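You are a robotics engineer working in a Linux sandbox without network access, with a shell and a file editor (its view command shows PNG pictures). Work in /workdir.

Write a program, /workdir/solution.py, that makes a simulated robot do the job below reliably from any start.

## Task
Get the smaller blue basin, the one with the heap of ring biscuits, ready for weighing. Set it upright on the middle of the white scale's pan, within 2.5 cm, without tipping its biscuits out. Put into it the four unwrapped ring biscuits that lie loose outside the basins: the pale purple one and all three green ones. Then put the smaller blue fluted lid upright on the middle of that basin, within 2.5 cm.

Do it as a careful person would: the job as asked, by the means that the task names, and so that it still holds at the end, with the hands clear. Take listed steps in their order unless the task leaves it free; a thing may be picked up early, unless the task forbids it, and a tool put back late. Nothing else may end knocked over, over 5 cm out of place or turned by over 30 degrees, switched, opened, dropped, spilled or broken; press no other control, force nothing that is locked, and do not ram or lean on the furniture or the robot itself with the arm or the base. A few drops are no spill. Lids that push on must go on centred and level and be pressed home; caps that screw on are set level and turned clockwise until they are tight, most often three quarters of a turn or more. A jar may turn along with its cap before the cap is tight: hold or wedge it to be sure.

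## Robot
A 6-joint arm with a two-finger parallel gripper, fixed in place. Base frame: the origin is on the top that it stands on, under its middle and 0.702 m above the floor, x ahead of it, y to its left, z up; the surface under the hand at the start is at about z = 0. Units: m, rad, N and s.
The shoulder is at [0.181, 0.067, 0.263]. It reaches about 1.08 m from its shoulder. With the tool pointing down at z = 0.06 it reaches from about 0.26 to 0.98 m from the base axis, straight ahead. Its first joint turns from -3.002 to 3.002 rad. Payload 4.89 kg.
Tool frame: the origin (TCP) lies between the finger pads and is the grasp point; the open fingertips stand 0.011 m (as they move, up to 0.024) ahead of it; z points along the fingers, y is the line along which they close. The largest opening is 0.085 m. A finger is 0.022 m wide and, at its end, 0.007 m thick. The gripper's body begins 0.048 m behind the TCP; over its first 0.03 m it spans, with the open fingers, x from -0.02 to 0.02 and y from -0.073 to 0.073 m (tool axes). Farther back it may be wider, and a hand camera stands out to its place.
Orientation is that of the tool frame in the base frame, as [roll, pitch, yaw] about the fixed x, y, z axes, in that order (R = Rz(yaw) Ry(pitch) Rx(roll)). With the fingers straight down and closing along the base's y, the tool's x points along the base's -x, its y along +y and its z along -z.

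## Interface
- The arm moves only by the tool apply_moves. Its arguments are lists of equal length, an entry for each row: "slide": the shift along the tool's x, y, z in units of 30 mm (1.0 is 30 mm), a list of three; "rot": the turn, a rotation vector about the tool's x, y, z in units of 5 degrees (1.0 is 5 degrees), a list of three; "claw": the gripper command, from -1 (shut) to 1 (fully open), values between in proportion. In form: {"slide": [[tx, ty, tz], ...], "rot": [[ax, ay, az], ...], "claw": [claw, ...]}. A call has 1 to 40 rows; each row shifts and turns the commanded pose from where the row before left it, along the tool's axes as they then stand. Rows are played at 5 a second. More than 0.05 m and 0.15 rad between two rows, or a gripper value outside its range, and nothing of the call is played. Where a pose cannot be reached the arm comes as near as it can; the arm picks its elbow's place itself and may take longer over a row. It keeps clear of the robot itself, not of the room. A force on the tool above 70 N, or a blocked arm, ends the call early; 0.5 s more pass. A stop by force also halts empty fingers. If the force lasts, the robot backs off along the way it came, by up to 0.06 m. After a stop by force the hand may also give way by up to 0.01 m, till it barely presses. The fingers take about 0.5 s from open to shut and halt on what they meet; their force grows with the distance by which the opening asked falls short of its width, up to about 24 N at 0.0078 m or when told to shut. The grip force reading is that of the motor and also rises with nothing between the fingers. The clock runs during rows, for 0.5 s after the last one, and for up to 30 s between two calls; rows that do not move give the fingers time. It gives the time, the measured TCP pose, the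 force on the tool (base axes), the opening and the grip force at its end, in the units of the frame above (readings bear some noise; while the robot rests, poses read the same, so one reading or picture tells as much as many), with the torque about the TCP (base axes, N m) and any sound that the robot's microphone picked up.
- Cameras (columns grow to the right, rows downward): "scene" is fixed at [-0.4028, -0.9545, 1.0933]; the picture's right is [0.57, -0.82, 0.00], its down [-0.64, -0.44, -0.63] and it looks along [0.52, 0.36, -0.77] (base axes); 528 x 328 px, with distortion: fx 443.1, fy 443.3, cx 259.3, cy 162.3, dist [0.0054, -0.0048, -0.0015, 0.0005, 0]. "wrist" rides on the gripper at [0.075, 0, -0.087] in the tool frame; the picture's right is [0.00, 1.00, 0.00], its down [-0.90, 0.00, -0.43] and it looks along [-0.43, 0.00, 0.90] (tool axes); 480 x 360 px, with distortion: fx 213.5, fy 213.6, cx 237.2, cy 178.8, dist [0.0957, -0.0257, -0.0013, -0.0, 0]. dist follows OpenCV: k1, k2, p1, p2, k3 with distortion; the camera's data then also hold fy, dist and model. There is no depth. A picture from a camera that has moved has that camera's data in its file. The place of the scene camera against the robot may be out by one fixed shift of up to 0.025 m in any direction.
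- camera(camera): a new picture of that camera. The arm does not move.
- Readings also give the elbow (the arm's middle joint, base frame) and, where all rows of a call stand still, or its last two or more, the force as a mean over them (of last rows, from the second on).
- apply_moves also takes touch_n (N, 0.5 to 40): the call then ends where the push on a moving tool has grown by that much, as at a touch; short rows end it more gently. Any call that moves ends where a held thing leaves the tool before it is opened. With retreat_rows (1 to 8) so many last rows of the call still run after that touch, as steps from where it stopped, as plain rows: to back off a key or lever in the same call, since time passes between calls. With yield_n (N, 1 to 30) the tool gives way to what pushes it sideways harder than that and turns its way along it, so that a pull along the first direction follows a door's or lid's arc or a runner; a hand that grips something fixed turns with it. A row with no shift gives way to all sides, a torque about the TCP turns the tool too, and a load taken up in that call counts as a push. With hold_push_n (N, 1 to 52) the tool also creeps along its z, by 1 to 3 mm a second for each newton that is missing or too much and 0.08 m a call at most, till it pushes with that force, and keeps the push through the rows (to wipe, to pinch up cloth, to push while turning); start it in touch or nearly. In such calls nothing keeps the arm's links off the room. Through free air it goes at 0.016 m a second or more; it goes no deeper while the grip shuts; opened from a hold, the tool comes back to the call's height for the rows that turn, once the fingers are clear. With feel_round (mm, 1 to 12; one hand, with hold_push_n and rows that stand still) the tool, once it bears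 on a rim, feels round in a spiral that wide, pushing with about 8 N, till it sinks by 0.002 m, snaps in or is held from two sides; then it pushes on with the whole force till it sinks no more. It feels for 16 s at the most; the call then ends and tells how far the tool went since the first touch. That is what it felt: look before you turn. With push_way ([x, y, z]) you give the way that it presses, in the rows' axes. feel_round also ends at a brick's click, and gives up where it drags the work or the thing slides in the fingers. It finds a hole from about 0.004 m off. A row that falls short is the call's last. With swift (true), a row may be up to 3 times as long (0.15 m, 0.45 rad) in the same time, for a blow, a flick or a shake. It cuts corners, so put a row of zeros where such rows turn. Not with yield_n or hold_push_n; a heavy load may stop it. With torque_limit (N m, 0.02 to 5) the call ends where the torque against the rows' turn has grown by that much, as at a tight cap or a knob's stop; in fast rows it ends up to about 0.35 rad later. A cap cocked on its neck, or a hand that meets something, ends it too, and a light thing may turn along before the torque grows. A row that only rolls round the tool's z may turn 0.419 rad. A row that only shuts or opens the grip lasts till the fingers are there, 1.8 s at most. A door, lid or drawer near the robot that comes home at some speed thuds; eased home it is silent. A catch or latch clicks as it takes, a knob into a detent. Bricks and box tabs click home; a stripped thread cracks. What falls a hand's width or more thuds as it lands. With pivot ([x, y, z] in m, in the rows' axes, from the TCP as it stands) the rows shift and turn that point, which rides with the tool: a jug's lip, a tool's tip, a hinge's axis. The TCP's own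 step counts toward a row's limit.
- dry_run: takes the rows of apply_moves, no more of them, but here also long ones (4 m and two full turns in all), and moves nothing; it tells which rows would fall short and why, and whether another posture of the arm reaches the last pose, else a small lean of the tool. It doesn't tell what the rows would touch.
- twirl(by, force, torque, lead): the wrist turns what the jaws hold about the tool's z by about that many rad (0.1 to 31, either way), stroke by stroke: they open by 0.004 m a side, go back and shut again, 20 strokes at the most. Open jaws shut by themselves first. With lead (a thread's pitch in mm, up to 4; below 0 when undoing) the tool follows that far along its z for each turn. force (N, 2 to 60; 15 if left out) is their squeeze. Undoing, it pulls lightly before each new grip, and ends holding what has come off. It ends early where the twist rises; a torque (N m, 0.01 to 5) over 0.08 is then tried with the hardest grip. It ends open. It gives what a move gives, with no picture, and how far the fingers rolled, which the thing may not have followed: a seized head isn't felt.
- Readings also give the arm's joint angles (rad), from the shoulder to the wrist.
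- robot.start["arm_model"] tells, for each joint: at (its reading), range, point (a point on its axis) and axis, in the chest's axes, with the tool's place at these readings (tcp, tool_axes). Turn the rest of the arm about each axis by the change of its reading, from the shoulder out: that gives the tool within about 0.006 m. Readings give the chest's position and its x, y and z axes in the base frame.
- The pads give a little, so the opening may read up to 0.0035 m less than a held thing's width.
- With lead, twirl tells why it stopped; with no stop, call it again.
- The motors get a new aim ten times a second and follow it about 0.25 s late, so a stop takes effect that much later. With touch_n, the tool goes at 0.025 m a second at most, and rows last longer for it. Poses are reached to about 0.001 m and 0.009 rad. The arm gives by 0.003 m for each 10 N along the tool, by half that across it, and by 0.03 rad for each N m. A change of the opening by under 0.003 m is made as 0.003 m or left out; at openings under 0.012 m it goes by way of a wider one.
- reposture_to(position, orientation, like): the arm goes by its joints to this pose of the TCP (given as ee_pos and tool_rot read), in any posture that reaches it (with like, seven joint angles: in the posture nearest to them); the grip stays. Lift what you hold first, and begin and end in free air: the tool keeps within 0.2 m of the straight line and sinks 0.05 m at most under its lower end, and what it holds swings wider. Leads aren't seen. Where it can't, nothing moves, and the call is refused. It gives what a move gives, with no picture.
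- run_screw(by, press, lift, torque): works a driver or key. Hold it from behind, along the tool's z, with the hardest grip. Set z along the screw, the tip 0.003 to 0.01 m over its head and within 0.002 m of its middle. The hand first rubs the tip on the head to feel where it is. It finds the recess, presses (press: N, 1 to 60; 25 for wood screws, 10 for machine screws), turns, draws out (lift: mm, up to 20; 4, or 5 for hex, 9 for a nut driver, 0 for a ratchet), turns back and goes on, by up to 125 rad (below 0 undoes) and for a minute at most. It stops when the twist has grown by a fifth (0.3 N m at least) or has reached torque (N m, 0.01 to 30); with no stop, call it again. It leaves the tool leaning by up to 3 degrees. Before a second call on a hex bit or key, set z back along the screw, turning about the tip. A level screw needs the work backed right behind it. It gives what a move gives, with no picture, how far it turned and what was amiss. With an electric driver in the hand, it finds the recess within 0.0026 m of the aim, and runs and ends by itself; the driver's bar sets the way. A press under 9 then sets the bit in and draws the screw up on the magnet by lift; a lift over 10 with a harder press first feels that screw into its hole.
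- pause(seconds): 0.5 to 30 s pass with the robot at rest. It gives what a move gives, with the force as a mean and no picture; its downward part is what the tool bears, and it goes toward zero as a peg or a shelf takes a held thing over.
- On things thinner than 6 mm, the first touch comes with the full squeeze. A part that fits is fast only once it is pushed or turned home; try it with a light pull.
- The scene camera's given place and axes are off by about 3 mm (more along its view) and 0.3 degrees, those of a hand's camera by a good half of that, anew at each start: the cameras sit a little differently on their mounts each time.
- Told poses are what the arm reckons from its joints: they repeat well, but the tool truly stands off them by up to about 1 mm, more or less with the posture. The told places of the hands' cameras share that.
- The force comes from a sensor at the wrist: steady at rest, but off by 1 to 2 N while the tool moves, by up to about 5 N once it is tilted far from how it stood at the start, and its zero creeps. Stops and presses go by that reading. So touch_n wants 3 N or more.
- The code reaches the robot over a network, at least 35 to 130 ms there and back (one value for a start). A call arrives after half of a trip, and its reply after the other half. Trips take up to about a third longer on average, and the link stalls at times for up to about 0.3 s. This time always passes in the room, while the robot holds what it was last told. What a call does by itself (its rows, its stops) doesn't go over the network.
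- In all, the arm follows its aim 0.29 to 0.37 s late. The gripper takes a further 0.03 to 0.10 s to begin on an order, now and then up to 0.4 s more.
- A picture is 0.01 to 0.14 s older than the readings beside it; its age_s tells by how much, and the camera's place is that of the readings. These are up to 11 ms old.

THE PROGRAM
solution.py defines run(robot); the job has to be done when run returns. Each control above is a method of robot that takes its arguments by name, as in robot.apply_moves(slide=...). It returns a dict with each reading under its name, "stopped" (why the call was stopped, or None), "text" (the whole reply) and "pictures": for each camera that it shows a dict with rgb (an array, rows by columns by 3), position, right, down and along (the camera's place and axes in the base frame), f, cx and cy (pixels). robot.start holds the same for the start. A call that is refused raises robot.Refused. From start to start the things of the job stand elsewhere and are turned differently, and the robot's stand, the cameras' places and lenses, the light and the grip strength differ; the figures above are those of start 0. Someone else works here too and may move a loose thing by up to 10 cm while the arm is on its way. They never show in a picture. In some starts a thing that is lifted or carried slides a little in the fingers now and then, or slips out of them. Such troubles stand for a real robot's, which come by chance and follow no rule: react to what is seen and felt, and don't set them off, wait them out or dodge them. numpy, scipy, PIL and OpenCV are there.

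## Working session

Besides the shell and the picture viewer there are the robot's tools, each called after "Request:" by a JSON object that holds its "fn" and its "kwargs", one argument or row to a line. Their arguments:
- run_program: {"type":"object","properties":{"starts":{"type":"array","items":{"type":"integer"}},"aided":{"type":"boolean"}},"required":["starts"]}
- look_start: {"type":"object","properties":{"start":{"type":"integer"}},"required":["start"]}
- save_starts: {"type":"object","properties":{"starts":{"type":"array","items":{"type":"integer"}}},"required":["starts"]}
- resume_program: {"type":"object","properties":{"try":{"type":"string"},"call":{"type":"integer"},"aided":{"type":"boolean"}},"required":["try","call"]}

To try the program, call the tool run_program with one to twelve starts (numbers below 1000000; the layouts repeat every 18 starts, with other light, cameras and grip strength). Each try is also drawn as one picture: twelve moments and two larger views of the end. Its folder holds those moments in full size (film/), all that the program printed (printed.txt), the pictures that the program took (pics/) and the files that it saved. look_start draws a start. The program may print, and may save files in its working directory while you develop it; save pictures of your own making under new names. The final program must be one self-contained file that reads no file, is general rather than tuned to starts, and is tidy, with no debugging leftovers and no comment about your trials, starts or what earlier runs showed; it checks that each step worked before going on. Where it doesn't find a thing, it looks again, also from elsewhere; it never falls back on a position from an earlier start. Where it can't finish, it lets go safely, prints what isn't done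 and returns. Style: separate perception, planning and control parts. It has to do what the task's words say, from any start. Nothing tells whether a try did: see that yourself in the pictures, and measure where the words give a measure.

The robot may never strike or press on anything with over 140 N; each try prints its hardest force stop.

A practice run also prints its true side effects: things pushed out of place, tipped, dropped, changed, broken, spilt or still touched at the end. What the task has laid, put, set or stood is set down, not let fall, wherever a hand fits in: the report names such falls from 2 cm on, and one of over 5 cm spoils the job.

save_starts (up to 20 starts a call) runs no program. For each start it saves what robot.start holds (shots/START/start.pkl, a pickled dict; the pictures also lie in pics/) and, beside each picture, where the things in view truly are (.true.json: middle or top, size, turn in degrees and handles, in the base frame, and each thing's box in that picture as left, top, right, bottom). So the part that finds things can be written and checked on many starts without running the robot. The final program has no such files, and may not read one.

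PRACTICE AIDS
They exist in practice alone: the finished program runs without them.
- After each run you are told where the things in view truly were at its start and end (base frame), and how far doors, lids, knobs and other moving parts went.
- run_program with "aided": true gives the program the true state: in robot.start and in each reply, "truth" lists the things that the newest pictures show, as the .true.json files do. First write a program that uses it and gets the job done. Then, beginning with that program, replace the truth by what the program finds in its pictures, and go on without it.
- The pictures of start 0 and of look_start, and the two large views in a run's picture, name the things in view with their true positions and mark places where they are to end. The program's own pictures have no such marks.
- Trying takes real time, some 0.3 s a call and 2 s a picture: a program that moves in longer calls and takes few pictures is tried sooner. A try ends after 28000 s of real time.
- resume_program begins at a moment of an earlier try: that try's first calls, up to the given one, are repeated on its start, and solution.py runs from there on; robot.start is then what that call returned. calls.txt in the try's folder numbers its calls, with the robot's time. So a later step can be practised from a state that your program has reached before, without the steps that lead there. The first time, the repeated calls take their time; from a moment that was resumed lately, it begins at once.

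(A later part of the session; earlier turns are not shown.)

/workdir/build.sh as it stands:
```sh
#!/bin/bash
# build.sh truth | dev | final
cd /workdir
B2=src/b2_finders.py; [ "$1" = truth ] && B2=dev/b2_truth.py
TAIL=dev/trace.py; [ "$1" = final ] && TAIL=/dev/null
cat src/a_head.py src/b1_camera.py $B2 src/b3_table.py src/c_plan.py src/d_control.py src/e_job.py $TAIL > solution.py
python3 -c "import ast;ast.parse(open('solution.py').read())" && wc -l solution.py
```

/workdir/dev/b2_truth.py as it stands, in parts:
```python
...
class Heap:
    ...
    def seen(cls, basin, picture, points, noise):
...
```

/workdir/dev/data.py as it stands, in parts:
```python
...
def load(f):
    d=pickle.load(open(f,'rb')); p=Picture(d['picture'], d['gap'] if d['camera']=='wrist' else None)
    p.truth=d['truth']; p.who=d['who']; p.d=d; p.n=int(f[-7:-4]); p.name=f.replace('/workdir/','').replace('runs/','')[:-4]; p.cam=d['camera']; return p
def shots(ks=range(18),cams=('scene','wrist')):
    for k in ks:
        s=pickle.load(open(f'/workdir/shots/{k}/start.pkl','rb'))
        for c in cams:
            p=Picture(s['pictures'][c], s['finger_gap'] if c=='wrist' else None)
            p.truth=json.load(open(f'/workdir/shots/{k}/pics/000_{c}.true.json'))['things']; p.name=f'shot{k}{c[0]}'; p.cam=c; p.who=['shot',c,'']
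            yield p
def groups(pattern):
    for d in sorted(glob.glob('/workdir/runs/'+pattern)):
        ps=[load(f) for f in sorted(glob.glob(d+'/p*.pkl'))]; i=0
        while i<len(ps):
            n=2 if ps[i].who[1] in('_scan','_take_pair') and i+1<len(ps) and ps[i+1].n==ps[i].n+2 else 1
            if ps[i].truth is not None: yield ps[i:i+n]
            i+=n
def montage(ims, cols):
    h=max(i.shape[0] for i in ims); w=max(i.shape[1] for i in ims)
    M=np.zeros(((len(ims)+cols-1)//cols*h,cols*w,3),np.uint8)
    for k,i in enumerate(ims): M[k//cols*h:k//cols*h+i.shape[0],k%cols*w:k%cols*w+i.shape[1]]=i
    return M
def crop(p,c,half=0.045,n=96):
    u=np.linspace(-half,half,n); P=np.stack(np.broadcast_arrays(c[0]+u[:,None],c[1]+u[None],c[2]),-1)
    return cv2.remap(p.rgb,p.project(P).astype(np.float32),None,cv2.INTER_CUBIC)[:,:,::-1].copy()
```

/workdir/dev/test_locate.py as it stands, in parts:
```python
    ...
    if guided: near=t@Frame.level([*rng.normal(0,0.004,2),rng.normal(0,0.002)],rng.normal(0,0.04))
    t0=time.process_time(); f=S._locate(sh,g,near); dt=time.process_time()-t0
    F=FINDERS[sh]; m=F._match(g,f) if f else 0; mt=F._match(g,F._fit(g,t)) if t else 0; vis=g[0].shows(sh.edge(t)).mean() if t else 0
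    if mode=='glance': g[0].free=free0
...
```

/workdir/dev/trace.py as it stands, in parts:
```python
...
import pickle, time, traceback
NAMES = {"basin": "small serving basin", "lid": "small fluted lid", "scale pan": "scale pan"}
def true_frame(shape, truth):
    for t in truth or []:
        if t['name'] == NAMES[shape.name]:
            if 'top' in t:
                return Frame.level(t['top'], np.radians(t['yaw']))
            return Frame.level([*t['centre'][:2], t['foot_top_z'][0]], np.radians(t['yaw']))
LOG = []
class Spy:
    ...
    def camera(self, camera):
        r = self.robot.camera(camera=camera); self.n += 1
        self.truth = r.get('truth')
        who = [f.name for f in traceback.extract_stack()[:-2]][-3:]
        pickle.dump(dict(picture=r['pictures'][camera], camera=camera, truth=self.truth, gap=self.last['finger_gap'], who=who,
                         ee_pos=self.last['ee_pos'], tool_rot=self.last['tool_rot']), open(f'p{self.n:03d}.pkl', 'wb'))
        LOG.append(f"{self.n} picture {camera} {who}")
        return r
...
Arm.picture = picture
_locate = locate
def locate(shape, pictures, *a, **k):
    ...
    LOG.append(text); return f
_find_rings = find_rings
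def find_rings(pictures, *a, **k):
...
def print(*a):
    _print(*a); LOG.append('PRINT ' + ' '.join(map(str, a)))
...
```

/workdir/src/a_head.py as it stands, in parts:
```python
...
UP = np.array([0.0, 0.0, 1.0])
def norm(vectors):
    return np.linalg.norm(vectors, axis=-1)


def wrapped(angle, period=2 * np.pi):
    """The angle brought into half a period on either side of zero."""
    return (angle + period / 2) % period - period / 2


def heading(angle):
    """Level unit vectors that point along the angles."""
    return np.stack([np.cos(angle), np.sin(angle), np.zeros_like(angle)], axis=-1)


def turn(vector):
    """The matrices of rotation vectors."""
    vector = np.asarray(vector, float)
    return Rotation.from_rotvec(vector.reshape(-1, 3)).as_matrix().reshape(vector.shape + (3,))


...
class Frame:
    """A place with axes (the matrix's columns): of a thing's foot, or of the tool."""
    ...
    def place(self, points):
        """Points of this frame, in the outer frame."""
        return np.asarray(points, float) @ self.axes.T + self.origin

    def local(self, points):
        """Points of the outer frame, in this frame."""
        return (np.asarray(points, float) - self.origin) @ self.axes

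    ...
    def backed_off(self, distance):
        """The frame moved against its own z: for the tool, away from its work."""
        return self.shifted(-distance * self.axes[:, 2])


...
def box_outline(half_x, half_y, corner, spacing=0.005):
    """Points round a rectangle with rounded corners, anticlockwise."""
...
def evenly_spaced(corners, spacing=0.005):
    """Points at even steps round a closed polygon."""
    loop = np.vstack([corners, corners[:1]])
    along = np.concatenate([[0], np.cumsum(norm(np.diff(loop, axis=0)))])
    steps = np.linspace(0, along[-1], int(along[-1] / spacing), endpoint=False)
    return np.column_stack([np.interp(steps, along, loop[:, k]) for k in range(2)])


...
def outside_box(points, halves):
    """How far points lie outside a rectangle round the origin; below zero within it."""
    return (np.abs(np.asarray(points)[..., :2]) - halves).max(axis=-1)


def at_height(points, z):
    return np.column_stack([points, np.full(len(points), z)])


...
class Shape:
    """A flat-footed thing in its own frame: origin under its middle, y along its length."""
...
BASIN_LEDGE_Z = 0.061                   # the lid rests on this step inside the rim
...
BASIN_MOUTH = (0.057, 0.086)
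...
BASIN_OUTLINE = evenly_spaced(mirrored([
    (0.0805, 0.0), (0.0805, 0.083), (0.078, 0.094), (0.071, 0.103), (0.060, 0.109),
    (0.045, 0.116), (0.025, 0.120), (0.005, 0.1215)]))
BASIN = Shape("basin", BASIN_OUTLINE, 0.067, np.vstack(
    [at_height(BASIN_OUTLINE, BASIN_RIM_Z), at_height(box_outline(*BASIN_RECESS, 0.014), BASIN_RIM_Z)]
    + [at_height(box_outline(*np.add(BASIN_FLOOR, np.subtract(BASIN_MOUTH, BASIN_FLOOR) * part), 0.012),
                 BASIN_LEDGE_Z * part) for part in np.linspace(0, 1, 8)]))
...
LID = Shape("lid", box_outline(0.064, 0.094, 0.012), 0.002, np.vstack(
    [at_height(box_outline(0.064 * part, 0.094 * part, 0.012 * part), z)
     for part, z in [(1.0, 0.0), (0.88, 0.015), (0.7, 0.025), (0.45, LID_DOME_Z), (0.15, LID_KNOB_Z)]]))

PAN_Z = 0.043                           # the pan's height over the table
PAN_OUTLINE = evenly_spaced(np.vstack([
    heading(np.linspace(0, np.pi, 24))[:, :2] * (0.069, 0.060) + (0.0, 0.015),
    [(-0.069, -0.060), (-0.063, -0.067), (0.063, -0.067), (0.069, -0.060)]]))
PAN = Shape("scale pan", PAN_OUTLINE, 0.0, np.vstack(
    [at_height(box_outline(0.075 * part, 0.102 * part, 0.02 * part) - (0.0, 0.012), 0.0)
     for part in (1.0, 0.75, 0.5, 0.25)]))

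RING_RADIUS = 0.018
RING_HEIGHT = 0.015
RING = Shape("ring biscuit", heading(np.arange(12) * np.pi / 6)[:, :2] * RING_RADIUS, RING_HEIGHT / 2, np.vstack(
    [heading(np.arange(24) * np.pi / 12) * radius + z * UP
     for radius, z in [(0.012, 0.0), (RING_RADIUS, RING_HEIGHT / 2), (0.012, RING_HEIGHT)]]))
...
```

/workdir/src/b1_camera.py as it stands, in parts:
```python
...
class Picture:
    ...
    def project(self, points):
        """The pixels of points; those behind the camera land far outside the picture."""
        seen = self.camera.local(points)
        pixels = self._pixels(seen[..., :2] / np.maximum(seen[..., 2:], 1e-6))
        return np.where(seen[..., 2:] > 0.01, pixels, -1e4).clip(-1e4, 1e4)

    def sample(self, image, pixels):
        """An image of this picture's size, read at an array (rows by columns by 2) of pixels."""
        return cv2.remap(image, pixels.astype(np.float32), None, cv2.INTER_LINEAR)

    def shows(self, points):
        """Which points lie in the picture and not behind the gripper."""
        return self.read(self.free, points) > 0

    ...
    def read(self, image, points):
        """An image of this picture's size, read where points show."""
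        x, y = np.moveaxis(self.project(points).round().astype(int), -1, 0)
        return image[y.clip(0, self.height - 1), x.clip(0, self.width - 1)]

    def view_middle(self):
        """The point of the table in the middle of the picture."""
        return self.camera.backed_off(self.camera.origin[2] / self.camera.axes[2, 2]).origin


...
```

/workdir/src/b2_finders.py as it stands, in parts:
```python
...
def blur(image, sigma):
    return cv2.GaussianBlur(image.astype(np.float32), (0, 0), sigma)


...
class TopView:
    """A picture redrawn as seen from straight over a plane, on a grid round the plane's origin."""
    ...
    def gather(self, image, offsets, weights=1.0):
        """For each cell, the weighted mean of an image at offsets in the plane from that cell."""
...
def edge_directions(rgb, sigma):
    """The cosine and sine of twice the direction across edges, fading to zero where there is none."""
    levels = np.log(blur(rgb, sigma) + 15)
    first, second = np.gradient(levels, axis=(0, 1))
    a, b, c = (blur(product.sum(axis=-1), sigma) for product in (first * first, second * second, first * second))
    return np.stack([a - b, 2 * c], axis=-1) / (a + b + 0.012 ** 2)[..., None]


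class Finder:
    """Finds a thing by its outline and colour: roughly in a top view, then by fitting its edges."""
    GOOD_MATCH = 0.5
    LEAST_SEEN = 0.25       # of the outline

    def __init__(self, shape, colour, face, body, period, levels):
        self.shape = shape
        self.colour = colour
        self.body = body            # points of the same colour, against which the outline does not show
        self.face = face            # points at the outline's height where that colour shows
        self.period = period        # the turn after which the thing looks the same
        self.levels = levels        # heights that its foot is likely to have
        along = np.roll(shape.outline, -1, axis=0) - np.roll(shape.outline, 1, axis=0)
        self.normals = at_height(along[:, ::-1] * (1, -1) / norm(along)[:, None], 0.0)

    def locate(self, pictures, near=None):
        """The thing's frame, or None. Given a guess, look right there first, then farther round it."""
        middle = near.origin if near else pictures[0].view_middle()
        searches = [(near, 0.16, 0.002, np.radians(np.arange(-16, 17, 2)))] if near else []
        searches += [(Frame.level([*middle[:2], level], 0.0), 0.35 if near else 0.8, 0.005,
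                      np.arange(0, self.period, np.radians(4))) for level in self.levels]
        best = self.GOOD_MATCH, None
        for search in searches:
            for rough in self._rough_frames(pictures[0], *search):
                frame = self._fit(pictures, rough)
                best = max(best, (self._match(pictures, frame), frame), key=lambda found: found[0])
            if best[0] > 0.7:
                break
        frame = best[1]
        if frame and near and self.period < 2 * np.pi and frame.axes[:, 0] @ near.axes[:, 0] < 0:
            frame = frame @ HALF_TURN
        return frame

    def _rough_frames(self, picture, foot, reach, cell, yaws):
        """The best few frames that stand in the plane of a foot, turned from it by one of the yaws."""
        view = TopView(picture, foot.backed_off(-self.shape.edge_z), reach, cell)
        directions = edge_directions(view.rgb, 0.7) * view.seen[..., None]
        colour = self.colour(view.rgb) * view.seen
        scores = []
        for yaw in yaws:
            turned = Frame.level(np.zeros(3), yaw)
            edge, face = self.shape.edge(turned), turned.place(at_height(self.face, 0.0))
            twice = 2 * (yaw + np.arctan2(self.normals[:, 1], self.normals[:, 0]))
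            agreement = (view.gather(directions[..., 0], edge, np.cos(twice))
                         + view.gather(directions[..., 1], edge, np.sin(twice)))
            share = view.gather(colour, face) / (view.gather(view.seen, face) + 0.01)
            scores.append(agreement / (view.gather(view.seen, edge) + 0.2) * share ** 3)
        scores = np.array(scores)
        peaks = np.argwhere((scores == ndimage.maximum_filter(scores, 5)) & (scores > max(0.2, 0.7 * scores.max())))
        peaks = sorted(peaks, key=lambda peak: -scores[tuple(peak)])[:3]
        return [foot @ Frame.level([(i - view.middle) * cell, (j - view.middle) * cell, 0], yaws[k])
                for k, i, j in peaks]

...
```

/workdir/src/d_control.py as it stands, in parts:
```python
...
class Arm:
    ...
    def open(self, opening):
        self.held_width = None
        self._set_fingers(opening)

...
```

View /tmp/m.png

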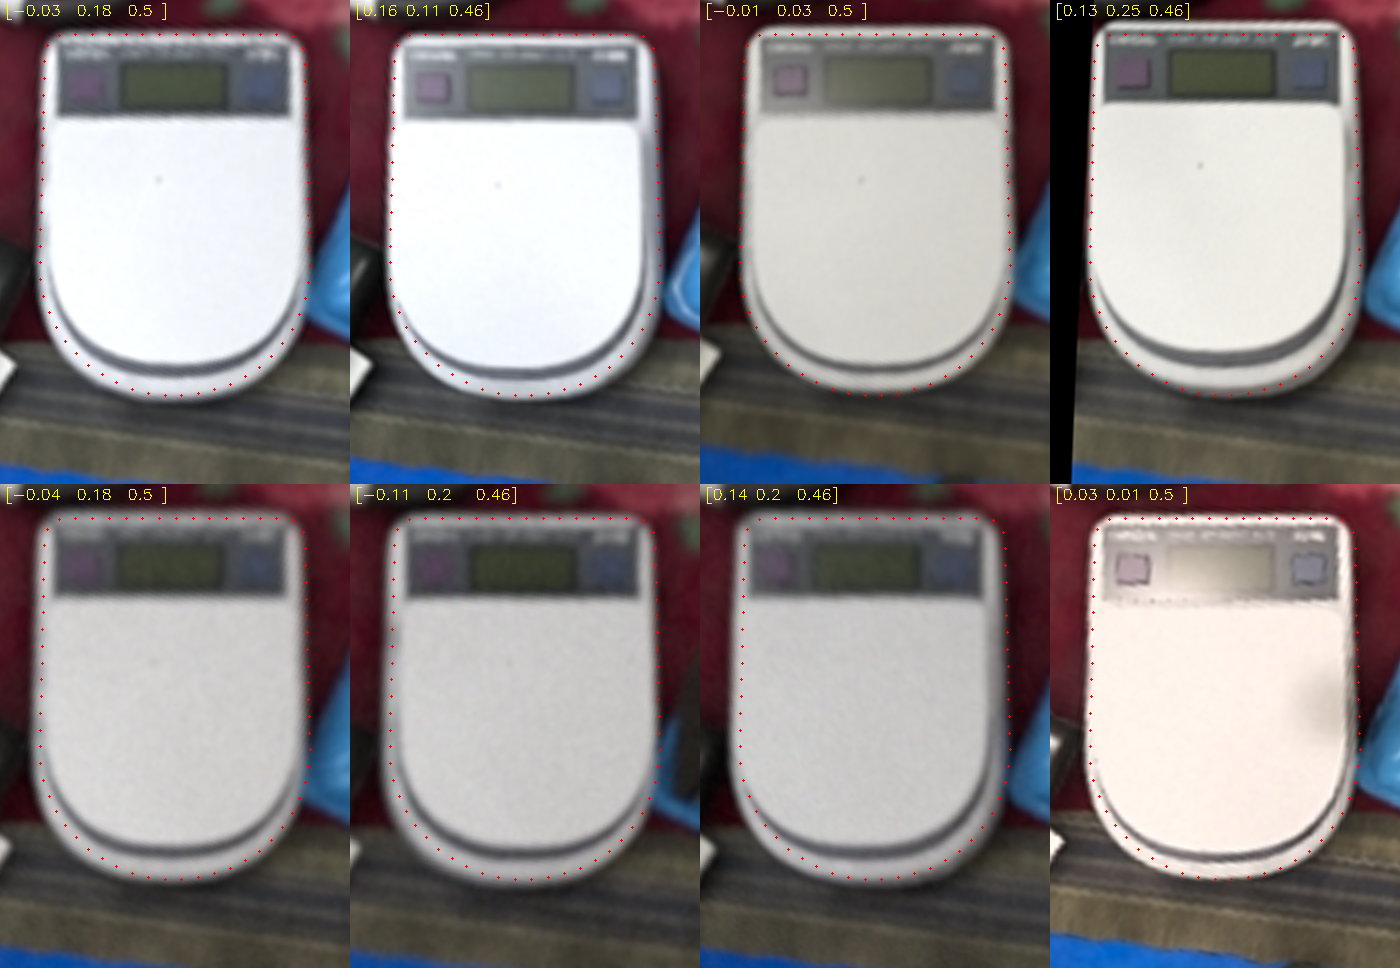

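```bash
cd /workdir && python3 - <<'E'
s=open('src/a_head.py').read()
a=s.index("PAN_Z = 0.043"); b=s.index("RING_RADIUS = 0.018")
s=s[:a]+'''PAN_Z = 0.043                           # the pan's height over the table
SCALE_OUTLINE = evenly_spaced(np.vstack([
    heading(np.linspace(0, np.pi, 24))[:, :2] * (0.081, 0.078) + (0.0, 0.0145),
    [(-0.077, -0.114), (-0.074, -0.121), (-0.067, -0.1245), (0.067, -0.1245), (0.074, -0.121), (0.077, -0.114)]]))
SCALE = Shape("scale", SCALE_OUTLINE, -0.018, np.vstack(        # its origin is the middle of the pan's top
    [at_height(SCALE_OUTLINE * part, z) for part, z in [(1.0, -0.018), (0.9, 0.0), (0.6, 0.0), (0.3, 0.0)]]))

'''+s[b:]
open('src/a_head.py','w').write(s)

s=open('src/b2_finders.py').read()
a=s.index("class Finder:"); b=s.index("    def _rough_frames(")
s=s[:a]+'''class Finder:
    """Finds a thing by its outline and colour: roughly in a top view, then by fitting its edges."""
    GOOD_MATCH = 0.6
    SURE_MATCH = 0.8

    def __init__(self, shape, colour, face, profile, period, levels):
        self.shape = shape
        self.colour = colour
        self.face = face            # points at the outline's height where that colour shows
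        self.period = period        # the turn after which the thing looks the same
        self.levels = levels        # heights that its origin is likely to have
        self.contours = np.array([at_height(shape.outline * part, z) for part, z in [(1, shape.edge_z), *profile]])
        along = np.roll(shape.outline, -1, axis=0) - np.roll(shape.outline, 1, axis=0)
        self.facing = np.arctan2(-along[:, 0], along[:, 1])

    def confirm(self, pictures, guess, reach=0.02, least_seen=0.25):
        """The thing's frame within some reach of a guess, or None; a part of it in view will do."""
        roughs = self._rough_frames(pictures[0], guess, reach, 0.002, np.radians(np.arange(-16, 17, 2)))
        frames = [self._fit(pictures, rough) for rough in [guess, *roughs]]
        scores = [self._match(pictures, frame, least_seen) - 3 * norm(frame.origin - guess.origin) for frame in frames]
        best = frames[np.argmax(scores)]
        return best if self._match(pictures, best, least_seen) > self.GOOD_MATCH else None

    def search(self, pictures, guess=None):
        """The frame of the thing if it is well in view, near a guess or anywhere else; or None."""
        if guess and (frame := self.confirm(pictures, guess, 0.04, 0.6)):
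            return frame
        best, frame = self.GOOD_MATCH, None
        for level in self.levels:
            plane = Frame.level(pictures[0].view_middle() + level * UP, 0.0)
            for rough in self._rough_frames(pictures[0], plane, 0.7, 0.005, np.arange(0, self.period, np.radians(4))):
                fitted = self._fit(pictures, rough)
                if (match := self._match(pictures, fitted, 0.6)) > best:
                    best, frame = match, fitted
            if best > self.SURE_MATCH:
                break
        return frame

'''+s[b:]
a=s.index("    def _rough_frames("); 
s=s[:a]+'''    def _rough_frames(self, picture, plane, reach, cell, yaws):
        """The best few frames in a plane, within some reach of its origin and turned by one of the yaws."""
        size = norm(self.shape.outline).max()
        view = TopView(picture, plane.backed_off(-self.shape.edge_z), reach + size, cell)
        directions = edge_directions(view.rgb, 0.7) * view.seen[..., None]
        colour = self.colour(view.rgb) * view.seen
        scores = []
        for yaw in yaws:
            turned = Frame.level(np.zeros(3), yaw)
            edge, face = self.shape.edge(turned), turned.place(at_height(self.face, 0.0))
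            twice = 2 * (yaw + self.facing)
            agreement = (view.gather(directions[..., 0], edge, np.cos(twice))
                         + view.gather(directions[..., 1], edge, np.sin(twice)))
            share = view.gather(colour, face) / (view.gather(view.seen, face) + 0.01)
            scores.append(agreement / (view.gather(view.seen, edge) + 0.2) * share ** 3)
        scores = np.array(scores) * (norm(view.points - view.plane.origin) < reach)
        peaks = np.argwhere((scores == ndimage.maximum_filter(scores, 5)) & (scores > max(0.2, 0.7 * scores.max())))
        peaks = sorted(peaks, key=lambda peak: -scores[tuple(peak)])[:3]
        return [plane @ Frame.level([(i - view.middle) * cell, (j - view.middle) * cell, 0], yaws[k])
                for k, i, j in peaks]

    def _silhouette(self, picture, frame):
        """The thing's own points that bound it in a picture and are in view, their pixels, and the way out."""
        pixels = picture.project(frame.place(self.contours))
        along = np.roll(pixels[0], -1, axis=0) - np.roll(pixels[0], 1, axis=0)
        outward = along[:, ::-1] * (-1, 1) / (norm(along)[:, None] + 1e-9)
        outermost = np.sum(pixels * outward, axis=-1).argmax(axis=0), np.arange(len(outward))
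        in_view = picture.shows(frame.place(self.contours[outermost]))
        return self.contours[outermost][in_view], pixels[outermost][in_view], outward[in_view]

    def _fit(self, pictures, rough):
        """Move a frame till its outline lies on the pictures' edges, and no more than that needs."""
        def moved(change):
            return rough @ Frame(change[:3], turn(change[3:]))

        def misfit(change, targets):
            gaps = [np.sum((picture.project(moved(change).place(points)) - pixels) * outward, axis=1)
                    for picture, points, pixels, outward in targets]
            return np.concatenate(gaps + [change / (0.02, 0.02, 0.002, 0.01, 0.01, 0.2) / 3] * 9)

        change = np.zeros(6)
        for span in (0.007, 0.004, 0.002):
            targets = [(picture, *self._edges_near(picture, moved(change), span)) for picture in pictures]
            change = least_squares(misfit, change, args=(targets,), loss="soft_l1", f_scale=0.5, max_nfev=12,
                                   x_scale=(1, 1, 1, 10, 10, 10)).x
        return moved(change)

    def _edges_near(self, picture, frame, span):
        """The silhouette, with each pixel moved onto the likeliest edge within a span of it."""
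        points, pixels, outward = self._silhouette(picture, frame)
        reach = max(2.0, span * picture.focal[0] / norm(frame.origin - picture.camera.origin))
        offsets = np.arange(-reach - 3, reach + 1.1, 0.25)
        profiles = picture.sample(blur(picture.rgb, 0.7), pixels[:, None] + offsets[:, None] * outward[:, None])
        steps = profiles[:, 12:-4] - profiles[:, 8:-8]
        strength = np.sqrt(norm(steps)) * (0.2 + self.colour(profiles[:, :-16]))
        best = offsets[10:-6][(strength * np.exp(-0.5 * (offsets[10:-6] / reach) ** 2)).argmax(axis=1)]
        return points, pixels + best[:, None] * outward, outward

    def _match(self, pictures, frame, least_seen):
        """From zero to one, how well the pictures show the thing at a frame."""
        agreements, colours = [], []
        for picture in pictures:
            _, pixels, outward = self._silhouette(picture, frame)
            directions = picture.sample(edge_directions(picture.rgb, 0.8), pixels[:, None])[:, 0]
            twice = 2 * np.arctan2(outward[:, 0], outward[:, 1])
            agreements += list(np.sum(directions * heading(twice)[:, :2], axis=1))
            face = frame.place(at_height(self.face, self.shape.edge_z))
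            colours += list(self.colour(picture.read(picture.rgb, face[picture.shows(face)]).astype(float)))
        if len(agreements) < least_seen * len(pictures) * len(self.facing) or not colours:
            return 0.0
        return np.mean(agreements) * np.mean(colours) ** 3


FINDERS = {
    BASIN: Finder(BASIN, plastic_blue, BASIN_OUTLINE * 0.92, [(0.6, 0.0)], np.pi, (0.0, PAN_Z, 0.02)),
    LID: Finder(LID, plastic_blue, np.vstack([LID.outline[::3] * part for part in (0.85, 0.6, 0.35)]),
                [(0.88, 0.015), (0.7, 0.025)], np.pi, (0.006, PAN_Z + BASIN_LEDGE_Z, 0.03, 0.055, 0.08)),
    SCALE: Finder(SCALE, plain_white, np.vstack([SCALE_OUTLINE[::3] * part for part in (0.45, 0.25)]),
                  [(0.97, -0.010), (0.96, -0.030)], 2 * np.pi, (PAN_Z,))}
class Heap: pass
def find_rings(): pass
'''
open('src/b2_finders.py','w').write(s)
s=open('src/b1_camera.py').read()
s=s.replace('''        return cv2.remap(image, pixels.astype(np.float32), None, cv2.INTER_LINEAR)
''','''        if not pixels.size:
            return np.zeros(pixels.shape[:2] + image.shape[2:])
        return cv2.remap(image, pixels.astype(np.float32), None, cv2.INTER_LINEAR)
''')
open('src/b1_camera.py','w').write(s)
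s=open('dev/trace.py').read()
s=s.replace('"scale pan": "scale pan"','"scale": "scale pan"')
a=s.index("_locate = locate"); b=s.index("_find_rings = find_rings")
s=s[:a]+'''def _logged(method):
    def wrapper(self, pictures, *a, **k):
        t0 = time.process_time(); f = method(self, pictures, *a, **k); t = true_frame(self.shape, getattr(pictures[-1], 'truth', None))
        text = f"   {method.__name__} {self.shape.name} ({time.process_time()-t0:.1f}s): " + (f"{np.round(f.origin,4)} yaw {np.degrees(f.yaw):.1f} tilt {np.degrees(f.tilt):.1f} match {self._match(pictures, f, 0):.2f}" if f else "None")
        if f and t: text += f" err {np.round(1000*(f.origin-t.origin),1)} dyaw {np.degrees(wrapped(f.yaw-t.yaw,np.pi)):.1f}"
        elif t: text += f" (true {t.origin})"
        LOG.append(text); return f
    return wrapper
Finder.confirm = _logged(Finder.confirm); Finder.search = _logged(Finder.search)
'''+s[b:]
open('dev/trace.py','w').write(s)
E
sed -i 's/\bPAN\b/SCALE/g' src/*.py dev/test_locate.py dev/replay.py
python3 - <<'E'
s=open('/workdir/dev/test_locate.py').read()
s=s.replace("f=S._locate(sh,g,near)","f=FINDERS[sh].confirm(g,near) if mode=='glance' else FINDERS[sh].search(g,near)")
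s=s.replace("F._match(g,f)","F._match(g,f,0)").replace("F._match(g,F._fit(g,t))","F._match(g,F._fit(g,t),0)")
s=s.replace("        if sh is SCALE:\n","        if sh is BASIN and g[0].who[0]=='set_basin_on_pan': continue\n        if sh is SCALE:\n")
open('/workdir/dev/test_locate.py','w').write(s)
E
./build.sh dev; (python3 dev/test_locate.py high > /tmp/high.txt & (python3 dev/test_locate.py glance; python3 dev/test_locate.py close; python3 dev/test_locate.py scene) > /tmp/glance.txt; wait); cat /tmp/high.txt; echo; cat /tmp/glance.txt
```

```text
1492 solution.py
Still running in the background as job /tmp/bash_jobs.1000/bb6a7aefcc2c (pid 3372).
```

```bash
cd /tmp/bash_jobs.1000/bb6a7aefcc2c; cat stdout | cut -c1-170; tail -5 stderr
```

```text
1492 solution.py
008_start0/p011        _map_around  scale     4.9s match 0.75 (true 0.99 vis 0.60) err [ 10.9 -41.7 -17. ] yaw -168.1 tilt 0.6
008_start0/p031        _map_around  lid       10.2s match 0.77 (true 0.73 vis 0.65) err [-4.5 -3.4  9.1] yaw -1.6 tilt 6.2
008_start12/p011       _map_around  scale     5.2s match 0.78 (true 0.98 vis 0.60) err [ 12.7 -46.  -16.4] yaw -172.3 tilt 1.0
008_start12/p021       _map_around  lid       1.8s match 0.88 (true 0.84 vis 1.00) err [-2.1 -8.7 -1.5] yaw 0.5 tilt 1.9
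008_start17/p006       find         scale     5.2s match 0.98 (true 0.98 vis 1.00) err [-5.6  1.4  7.1] yaw 0.2 tilt 0.7
008_start17/p011       _map_around  scale     6.3s match 0.98 (true 0.98 vis 1.00) err [-6.7  3.2  7.1] yaw 0.1 tilt 0.2
008_start17/p021       _map_around  lid       1.9s match 0.86 (true 0.82 vis 0.88) err [-9.2 -4.8 -1. ] yaw -0.1 tilt 1.0
008_start17/p026       _map_around  scale     5.1s match 0.00 (true 0.92 vis 0.72) none
008_start17/p026       _map_around  lid       2.0s match 0.81 (true 0.69 vis 1.00) err [-8.3 -5.9 -0.9] yaw 0.1 tilt 2.6
008_start17/p031       _map_around  lid       10.0s match 0.75 (true 0.66 vis 1.00) err [-5.9  0.   7.5] yaw -0.0 tilt 2.6
012_start1/p021        _overview    lid       2.0s match 0.85 (true 0.79 vis 0.84) err [-6.8 -4.8 -4. ] yaw 0.2 tilt 1.7
012_start12/p011       _overview    basin     6.8s match 0.71 (true 0.60 vis 0.79) err [  4.5 -16.   10.4] yaw -3.5 tilt 1.4
012_start17/p011       _overview    scale     5.4s match 0.98 (true 0.98 vis 1.00) err [-6.8  3.1  7. ] yaw 0.1 tilt 0.2
012_start17/p011       _overview    lid       2.2s match 0.86 (true 0.83 vis 0.57) err [-8.3  1.5 -0.5] yaw -3.2 tilt 0.5
012_start17/p021       _overview    lid       1.9s match 0.86 (true 0.81 vis 0.87) err [-8.8 -4.7 -1.6] yaw 0.2 tilt 1.8
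012_start17/p026       _overview    scale     5.0s match 0.93 (true 0.93 vis 0.71) err [-3.6 -7.9 -3.5] yaw -6.2 tilt 0.1
012_start17/p026       _overview    lid       2.0s match 0.80 (true 0.69 vis 1.00) err [-8.2 -5.2 -0.1] yaw 0.1 tilt 2.4
012_start7/p016        _overview    scale     6.1s match 0.79 (true 0.95 vis 0.50) err [ 23.7 -29.   -1.2] yaw 174.4 tilt 2.7
012_start7/p016        _overview    lid       2.0s match 0.86 (true 0.82 vis 0.78) err [  0.8 -11.7  -4.1] yaw -0.3 tilt 1.1
('scale', 'find') 7 mean [-1.86  0.15  6.31  0.08  0.32  0.98  5.38] sd [2.81 2.02 0.8  0.07 0.32 0.   0.31] min match 0.98
('lid', 'find') 7 mean [-1.09 -2.74  0.35 -0.09  0.46  0.86  2.11] sd [3.19 1.41 1.16 0.16 0.29 0.01 0.17] min match 0.85
('scale', '_map_around') 6 mean [  2.72 -13.67  -2.51 -56.71   0.5    0.91   5.3 ] sd [ 7.07 21.51 10.23 80.27  0.3   0.1   0.52] min match 0.75
('basin', '_map_around') 7 mean [-1.21 -2.96  2.74  0.04  0.8   0.91  2.97] sd [1.6  1.78 3.27 0.42 0.66 0.08 1.6 ] min match 0.76
('lid', '_map_around') 12 mean [-3.3  -2.88  1.24 -0.28  1.35  0.85  3.45] sd [3.58 2.68 3.3  0.51 1.71 0.05 2.97] min match 0.75
('scale', '_overview') 9 mean [ 1.07 -4.04  2.73 18.49  0.62  0.95  5.47] sd [ 8.48  9.52  3.77 55.14  0.77  0.06  0.59] min match 0.79
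('lid', '_overview') 13 mean [-2.79 -3.3  -0.65 -0.41  0.74  0.87  2.15] sd [3.92 3.4  1.61 0.83 0.74 0.03 0.25] min match 0.8
('basin', '_overview') 8 mean [ 0.56 -3.76  4.88 -0.32  0.92  0.93  2.97] sd [2.22 4.87 2.56 1.22 0.46 0.09 1.49] min match 0.71

008_start0/p171        _take        lid       0.3s match 0.93 (true 0.91 vis 0.87) err [-0.6 -3.3 -4. ] yaw -0.2 tilt 0.4
008_start17/p223       _take        lid       0.4s match 0.89 (true 0.88 vis 0.85) err [3.  2.4 8.4] yaw -0.3 tilt 0.7
008_start17/p236       _take        lid       0.3s match 0.80 (true 0.83 vis 0.86) err [10.6 -5.5  6.1] yaw -0.2 tilt 2.8
008_start17/p249       _take        lid       0.3s match 0.78 (true 0.76 vis 0.86) err [10.1 -5.1  6.2] yaw 0.2 tilt 2.5
008_start17/p262       _take        lid       0.3s match 0.89 (true 0.89 vis 0.85) err [2.9 0.7 9.1] yaw -0.3 tilt 1.5
008_start17/p275       _take        lid       0.3s match 0.89 (true 0.89 vis 0.87) err [2.9 2.4 7.7] yaw -0.5 tilt 0.5
012_start1/p032        _take        basin     0.3s match 0.90 (true 0.91 vis 0.64) err [ 6.3 -0.1 -3.2] yaw -1.0 tilt 0.8
012_start1/p054        _take        basin     0.4s match 0.91 (true 0.92 vis 0.63) err [ 5.9 -0.3 -3.3] yaw -1.0 tilt 0.9
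012_start1/p076        _take        basin     0.3s match 0.93 (true 0.93 vis 0.65) err [ 4.9 -0.6 -1.7] yaw -1.2 tilt 1.5
012_start1/p098        _take        basin     0.4s match 0.89 (true 0.92 vis 0.65) err [ 7.6 -1.5 -5.8] yaw -0.5 tilt 1.8
012_start1/p120        _take        basin     0.4s match 0.91 (true 0.92 vis 0.64) err [ 5.  -0.4 -2.9] yaw -0.4 tilt 0.8
012_start1/p142        _take        basin     0.3s match 0.92 (true 0.93 vis 0.63) err [ 6.  -1.4 -3.2] yaw -0.7 tilt 0.9
012_start1/p184        _take        basin     0.4s match 0.89 (true 0.92 vis 0.65) err [ 8.  -1.5 -5.8] yaw -1.4 tilt 1.7
012_start1/p206        _take        basin     0.4s match 0.92 (true 0.92 vis 0.65) err [ 5.2 -0.5 -2.6] yaw -0.9 tilt 0.7
012_start1/p228        _take        basin     0.4s match 0.96 (true 0.95 vis 0.62) err [-1.3  6.3 -1.9] yaw 1.0 tilt 0.9
012_start1/p239        set_basin_on scale     0.4s match 0.87 (true 0.88 vis 0.25) err [-0.5  6.4 -5.9] yaw -0.4 tilt 0.3
012_start12/p047       _take        basin     0.3s match 0.95 (true 0.95 vis 0.63) err [-3.2  6.5 -2.6] yaw -0.2 tilt 1.1
012_start17/p042       _take        basin     0.4s match 0.93 (true 0.92 vis 0.62) err [-3.1  9.3 -0.1] yaw 1.3 tilt 0.8
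012_start17/p083       lay_ring_in_ basin     0.3s match 0.91 (true 0.95 vis 0.51) err [ 0.2  5.8 -1.4] yaw 0.3 tilt 2.0
012_start17/p185       _take        lid       0.3s match 0.90 (true 0.90 vis 0.85) err [-4.6 -3.8 -3.9] yaw 0.0 tilt 0.9
012_start17/p194       put_lid_on_b lid       0.3s match 0.77 (true 0.78 vis 0.67) err [-2.5 -1.3  4.4] yaw -1.4 tilt 1.6
012_start7/p037        _take        basin     0.3s match 0.95 (true 0.95 vis 0.62) err [-6.7  1.5 -1.7] yaw 1.1 tilt 1.1
012_start7/p048        set_basin_on scale     0.4s match 0.94 (true 0.88 vis 0.25) err [-3.5  1.5 -4.8] yaw -0.3 tilt 0.4
('basin', '_take') 18 mean [ 2.15  1.55 -1.65 -0.25  0.89  0.93  0.37] sd [4.16 2.98 2.29 0.8  0.45 0.02 0.04] min match 0.89
('basin', '_lay_ring_in_basin') 12 mean [ 1.06  0.44  0.88 -0.08  0.43  0.92  0.37] sd [1.42 2.22 0.93 0.3  0.17 0.04 0.04] min match 0.83
('lid', '_take') 12 mean [ 1.46 -1.36  2.32 -0.2   0.9   0.89  0.3 ] sd [4.71 2.76 4.65 0.23 0.87 0.05 0.03] min match 0.78
('scale', 'set_basin_on_pan') 3 mean [-0.96  1.74 -4.49 -0.46  0.29  0.91  0.41] sd [1.96 3.75 1.23 0.13 0.09 0.03 0.02] min match 0.87
('basin', 'lay_ring_in_basin') 13 mean [ 0.65  1.62  0.27 -0.14  0.71  0.89  0.35] sd [1.53 2.09 1.06 0.76 0.61 0.07 0.04] min match 0.73
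('lid', 'put_lid_on_basin') 6 mean [-0.21 -0.07  1.07 -0.36  0.56  0.83  0.3 ] sd [1.63 1.98 1.74 1.04 0.54 0.05 0.03] min match 0.77
('basin', 'put_lid_on_basin') 3 mean [ 1.01 -0.92  1.16 -0.22  0.4   0.92  0.32] sd [0.68 2.11 0.78 0.19 0.21 0.06 0.  ] min match 0.83
008_start0/p184        find         lid       0.6s match 0.95 (true 0.95 vis 1.00) err [2.1 2.5 3.9] yaw 0.2 tilt 0.3
008_start17/p053       find         basin     6.9s match 0.00 (true 0.92 vis 0.53) none
008_start17/p217       find         lid       0.4s match 0.89 (true 0.86 vis 1.00) err [2.8 2.5 8.5] yaw 0.5 tilt 0.4
008_start17/p230       find         lid       0.5s match 0.89 (true 0.86 vis 1.00) err [3.5 2.4 9.2] yaw 0.1 tilt 0.7
008_start17/p243       find         lid       0.5s match 0.89 (true 0.85 vis 1.00) err [2.9 2.8 9.4] yaw 0.7 tilt 0.7
008_start17/p256       find         lid       0.4s match 0.83 (true 0.86 vis 1.00) err [ 5.4 -6.6  3. ] yaw -3.5 tilt 0.3
008_start17/p269       find         lid       0.4s match 0.92 (true 0.90 vis 1.00) err [0.8 3.2 9.5] yaw 0.1 tilt 3.5
012_start1/p389        find         lid       0.4s match 0.96 (true 0.96 vis 1.00) err [2.  0.8 5. ] yaw -0.2 tilt 0.7
012_start12/p206       find         lid       0.7s match 0.83 (true 0.81 vis 1.00) err [-1.  -2.7  5.8] yaw -2.2 tilt 0.7
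012_start17/p200       find         lid       0.6s match 0.95 (true 0.96 vis 0.95) err [ 2.5 -4.5  4.7] yaw -0.0 tilt 0.1
012_start17/p205       find         lid       0.7s match 0.93 (true 0.94 vis 1.00) err [ 3.  -4.7  5.2] yaw 0.3 tilt 0.3
('basin', 'find') 57 mean [ 0.16  0.18  1.09 -0.03  0.53  0.9   0.55] sd [1.39 1.91 0.99 0.2  0.23 0.03 0.08] min match 0.82
('lid', 'find') 25 mean [ 1.46 -0.79  2.81 -0.38  0.54  0.92  0.48] sd [1.82 2.74 3.4  0.94 0.65 0.04 0.1 ] min match 0.82
shot15s                shot         scale     4.5s match 0.95 (true 0.95 vis 1.00) err [11.1 -5.5 -2.2] yaw 2.8 tilt 1.8
('scale', 'shot') 18 mean [ 1.42  0.55 -1.15  0.69  1.41  0.96  5.09] sd [ 9.45 10.73  1.98  0.89  0.86  0.02  0.87] min match 0.91
('basin', 'shot') 18 mean [ 1.46 -4.8  -1.05  0.09  0.62  0.95  2.32] sd [8.27 9.58 1.96 0.5  0.35 0.02 0.24] min match 0.91
('lid', 'shot') 18 mean [-2.23 -2.73 -5.35 -0.39  1.86  0.85  2.9 ] sd [6.42 8.7  3.49 0.64 1.23 0.03 2.49] min match 0.78
```

```bash
cd /workdir && cat > /tmp/a.py <<'E'
import sys; sys.path.insert(0,'/workdir/dev')
from data import *
ims=[]
for n in ['008_start0/p171','012_start17/p185','012_start12/p189','012_start17/p189','012_start17/p205','012_start12/p206']:
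    import os
    d,k=n.split('/p'); k=int(k)
    f=min(glob.glob(f'/workdir/runs/{d}/p*.pkl'),key=lambda f:abs(int(f[-7:-4])-k))
    p=load(f); t=true_frame(LID,p.truth)
    im=cv2.resize(p.rgb[:,:,::-1],None,fx=2,fy=2,interpolation=cv2.INTER_CUBIC)
    for q in p.project(LID.edge(t))[::2]: cv2.circle(im,tuple(int((v*2+.5)*16) for v in q),14,(0,0,255),-1,cv2.LINE_AA,4)
    c=(p.project(t.origin)*2).astype(int); x0=max(0,c[0]-330); y0=max(0,c[1]-290)
    im=im[y0:y0+480,x0:x0+660].copy()
    cv2.putText(im,p.name+str(p.who),(5,15),0,.5,(0,255,255),1); ims.append(im)
print([t for t in p.truth if 'lid' in t['name'] or 'basin' in t['name']])
cv2.imwrite('/tmp/m.png',montage(ims,2))
E
python3 /tmp/a.py
```

```text
[{'name': 'small serving basin', 'centre': [0.158, -0.802, 0.077], 'size': [0.163, 0.244, 0.068], 'yaw': -164.0, 'tilt': 0, 'foot_top_z': [0.043, 0.111]}, {'name': 'small fluted lid', 'centre': [0.158, -0.802, 0.132], 'size': [0.128, 0.188, 0.043], 'yaw': -159.0, 'tilt': 0, 'foot_top_z': [0.111, 0.154], 'handles': [[0.158, -0.802, 0.146]]}]
```

View /tmp/m.png

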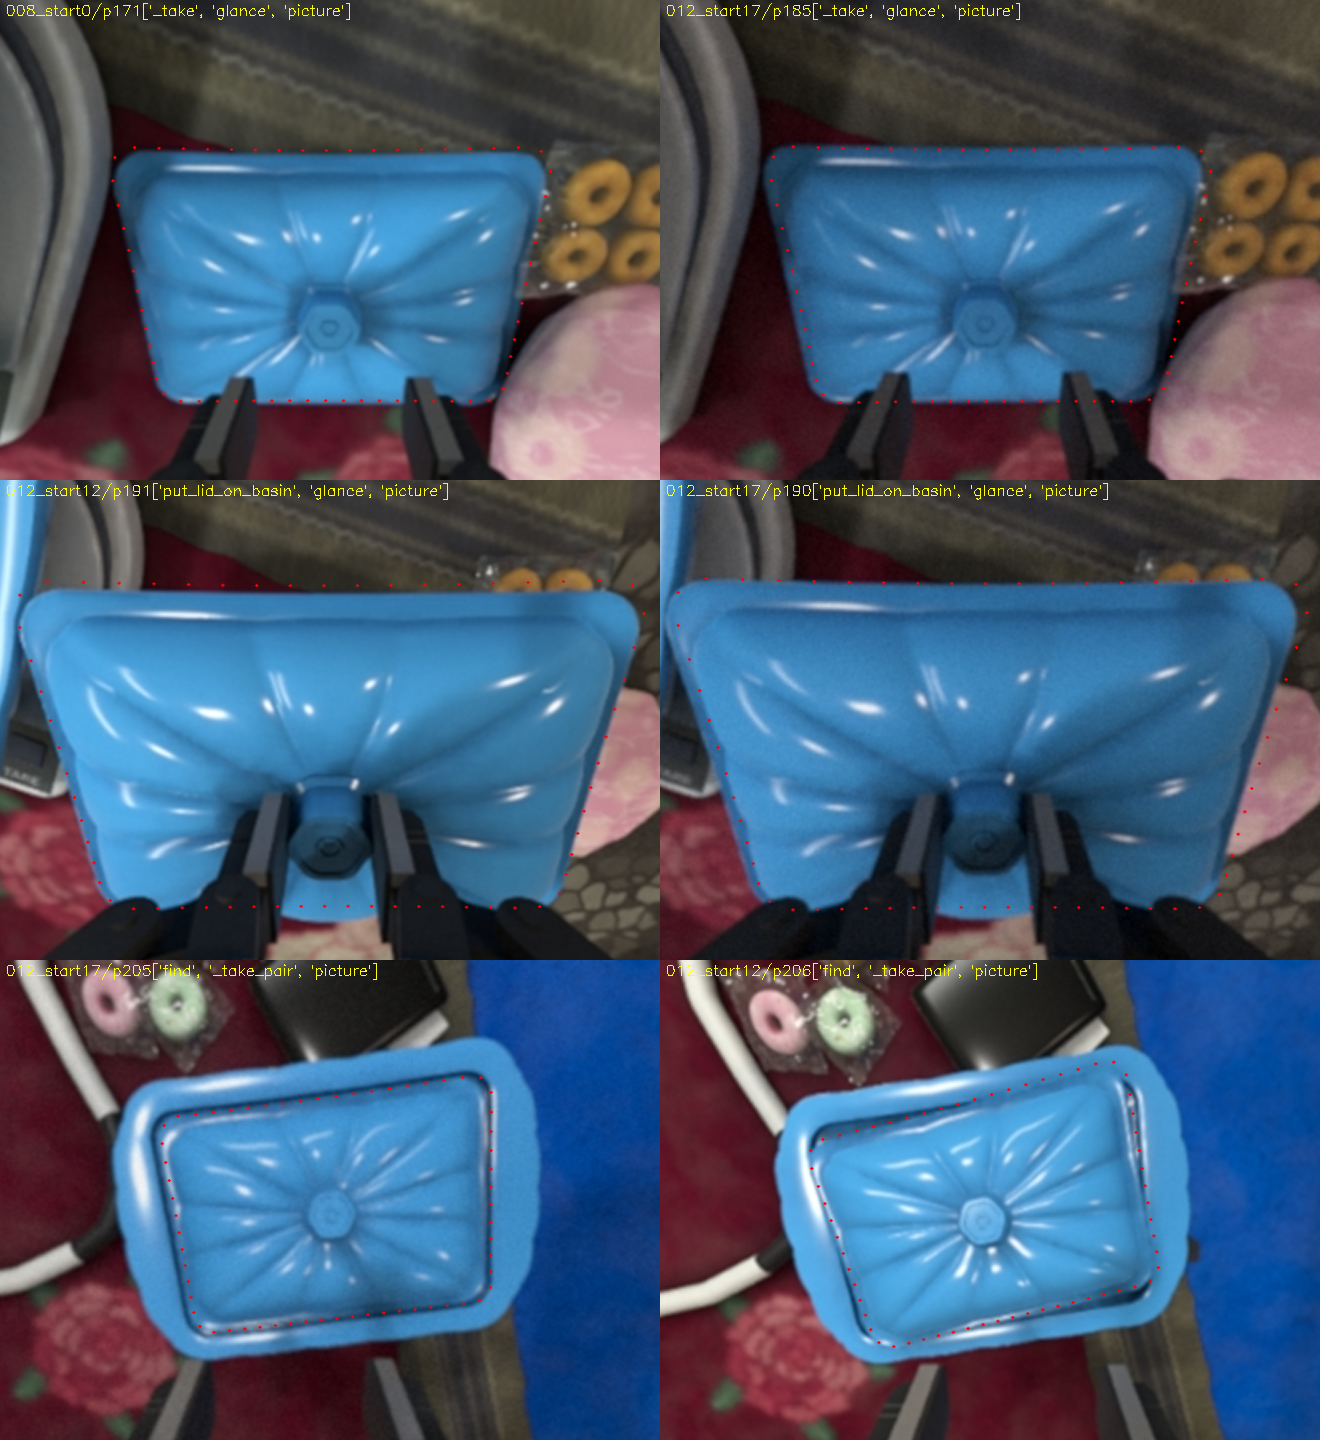

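```bash
cd /workdir && python3 - <<'E'
s=open('src/b2_finders.py').read()
a=s.index("        if guess and (frame := self.confirm"); b=s.index("    def _rough_frames(")
s=s[:a]+'''        frame = guess and self.confirm(pictures, guess, 0.04, 0.6)
        best = self._match(pictures, frame, 0.6) if frame else self.GOOD_MATCH
        for level in self.levels:
            if best > self.SURE_MATCH:
                break
            plane = Frame.level(pictures[0].view_middle() + level * UP, 0.0)
            for rough in self._rough_frames(pictures[0], plane, 0.7, 0.005, np.arange(0, self.period, np.radians(5))):
                fitted = self._fit(pictures, rough)
                if (match := self._match(pictures, fitted, 0.6)) > best:
                    best, frame = match, fitted
        return frame

'''+s[b:]
s=s.replace("BASIN_OUTLINE * 0.92, [(0.6, 0.0)], np.pi","BASIN_OUTLINE * 0.92, [], np.pi")
s=s.replace("np.vstack([SCALE_OUTLINE[::3] * part for part in (0.45, 0.25)])","box_outline(0.048, 0.055, 0.02) + (0.0, 0.008)")
open('src/b2_finders.py','w').write(s)
E
./build.sh dev; (python3 dev/test_locate.py glance > /tmp/glance.txt &) ; cat > /tmp/a.py <<'E'
import sys; sys.path.insert(0,'/workdir/dev')
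from data import *
L={'close':([],[]),'high':([],[]),'scene':([],[])}
def add(p,mode):
    b=true_frame(BASIN,p.truth)
    for t in p.truth:
        if t['name'] not in('ring biscuit','ring biscuit packet'): continue
        c=np.array(t['centre'])
        if t['name']=='ring biscuit' and (c[2]>0.016 or b and outside_box(b.local(c),BASIN_MOUTH)<0): continue
        if p.shows(c+RING.shell*1.2).mean()<1: continue
        if mode=='close' and norm(c-p.camera.origin)>0.40: continue
        L[mode][t['name']!='ring biscuit'].append(crop(p,c+[0,0,.004],n=80))
for p in shots(cams=('scene',)): add(p,'scene')
for g in groups('0[01][28]_*'):
    if len(g)==2: add(g[0],'high' if g[0].camera.origin[2]>0.45 else 'close')
rng=np.random.default_rng(1); rows=[]
for m in L:
    for k in (0,1):
        a=L[m][k]; print(m,k,len(a)); rows+=[a[i] for i in rng.choice(len(a),36,replace=len(a)<36)]
cv2.imwrite('/tmp/m.png',montage(rows,18))
E
python3 /tmp/a.py; sleep 20; cut -c1-150 /tmp/glance.txt
```

```text
1491 solution.py
close 0 91
close 1 0Traceback (most recent call last):
  File "/tmp/a.py", line 19, in <module>
    a=L[m][k]; print(m,k,len(a)); rows+=[a[i] for i in rng.choice(len(a),36,replace=len(a)<36)]
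                                                       ~~~~~~~~~~^^^^^^^^^^^^^^^^^^^^^^^^^^^^^
  File "numpy/random/_generator.pyx", line 864, in numpy.random._generator.Generator.choice
ValueError: a must be a positive integer unless no samples are taken
```

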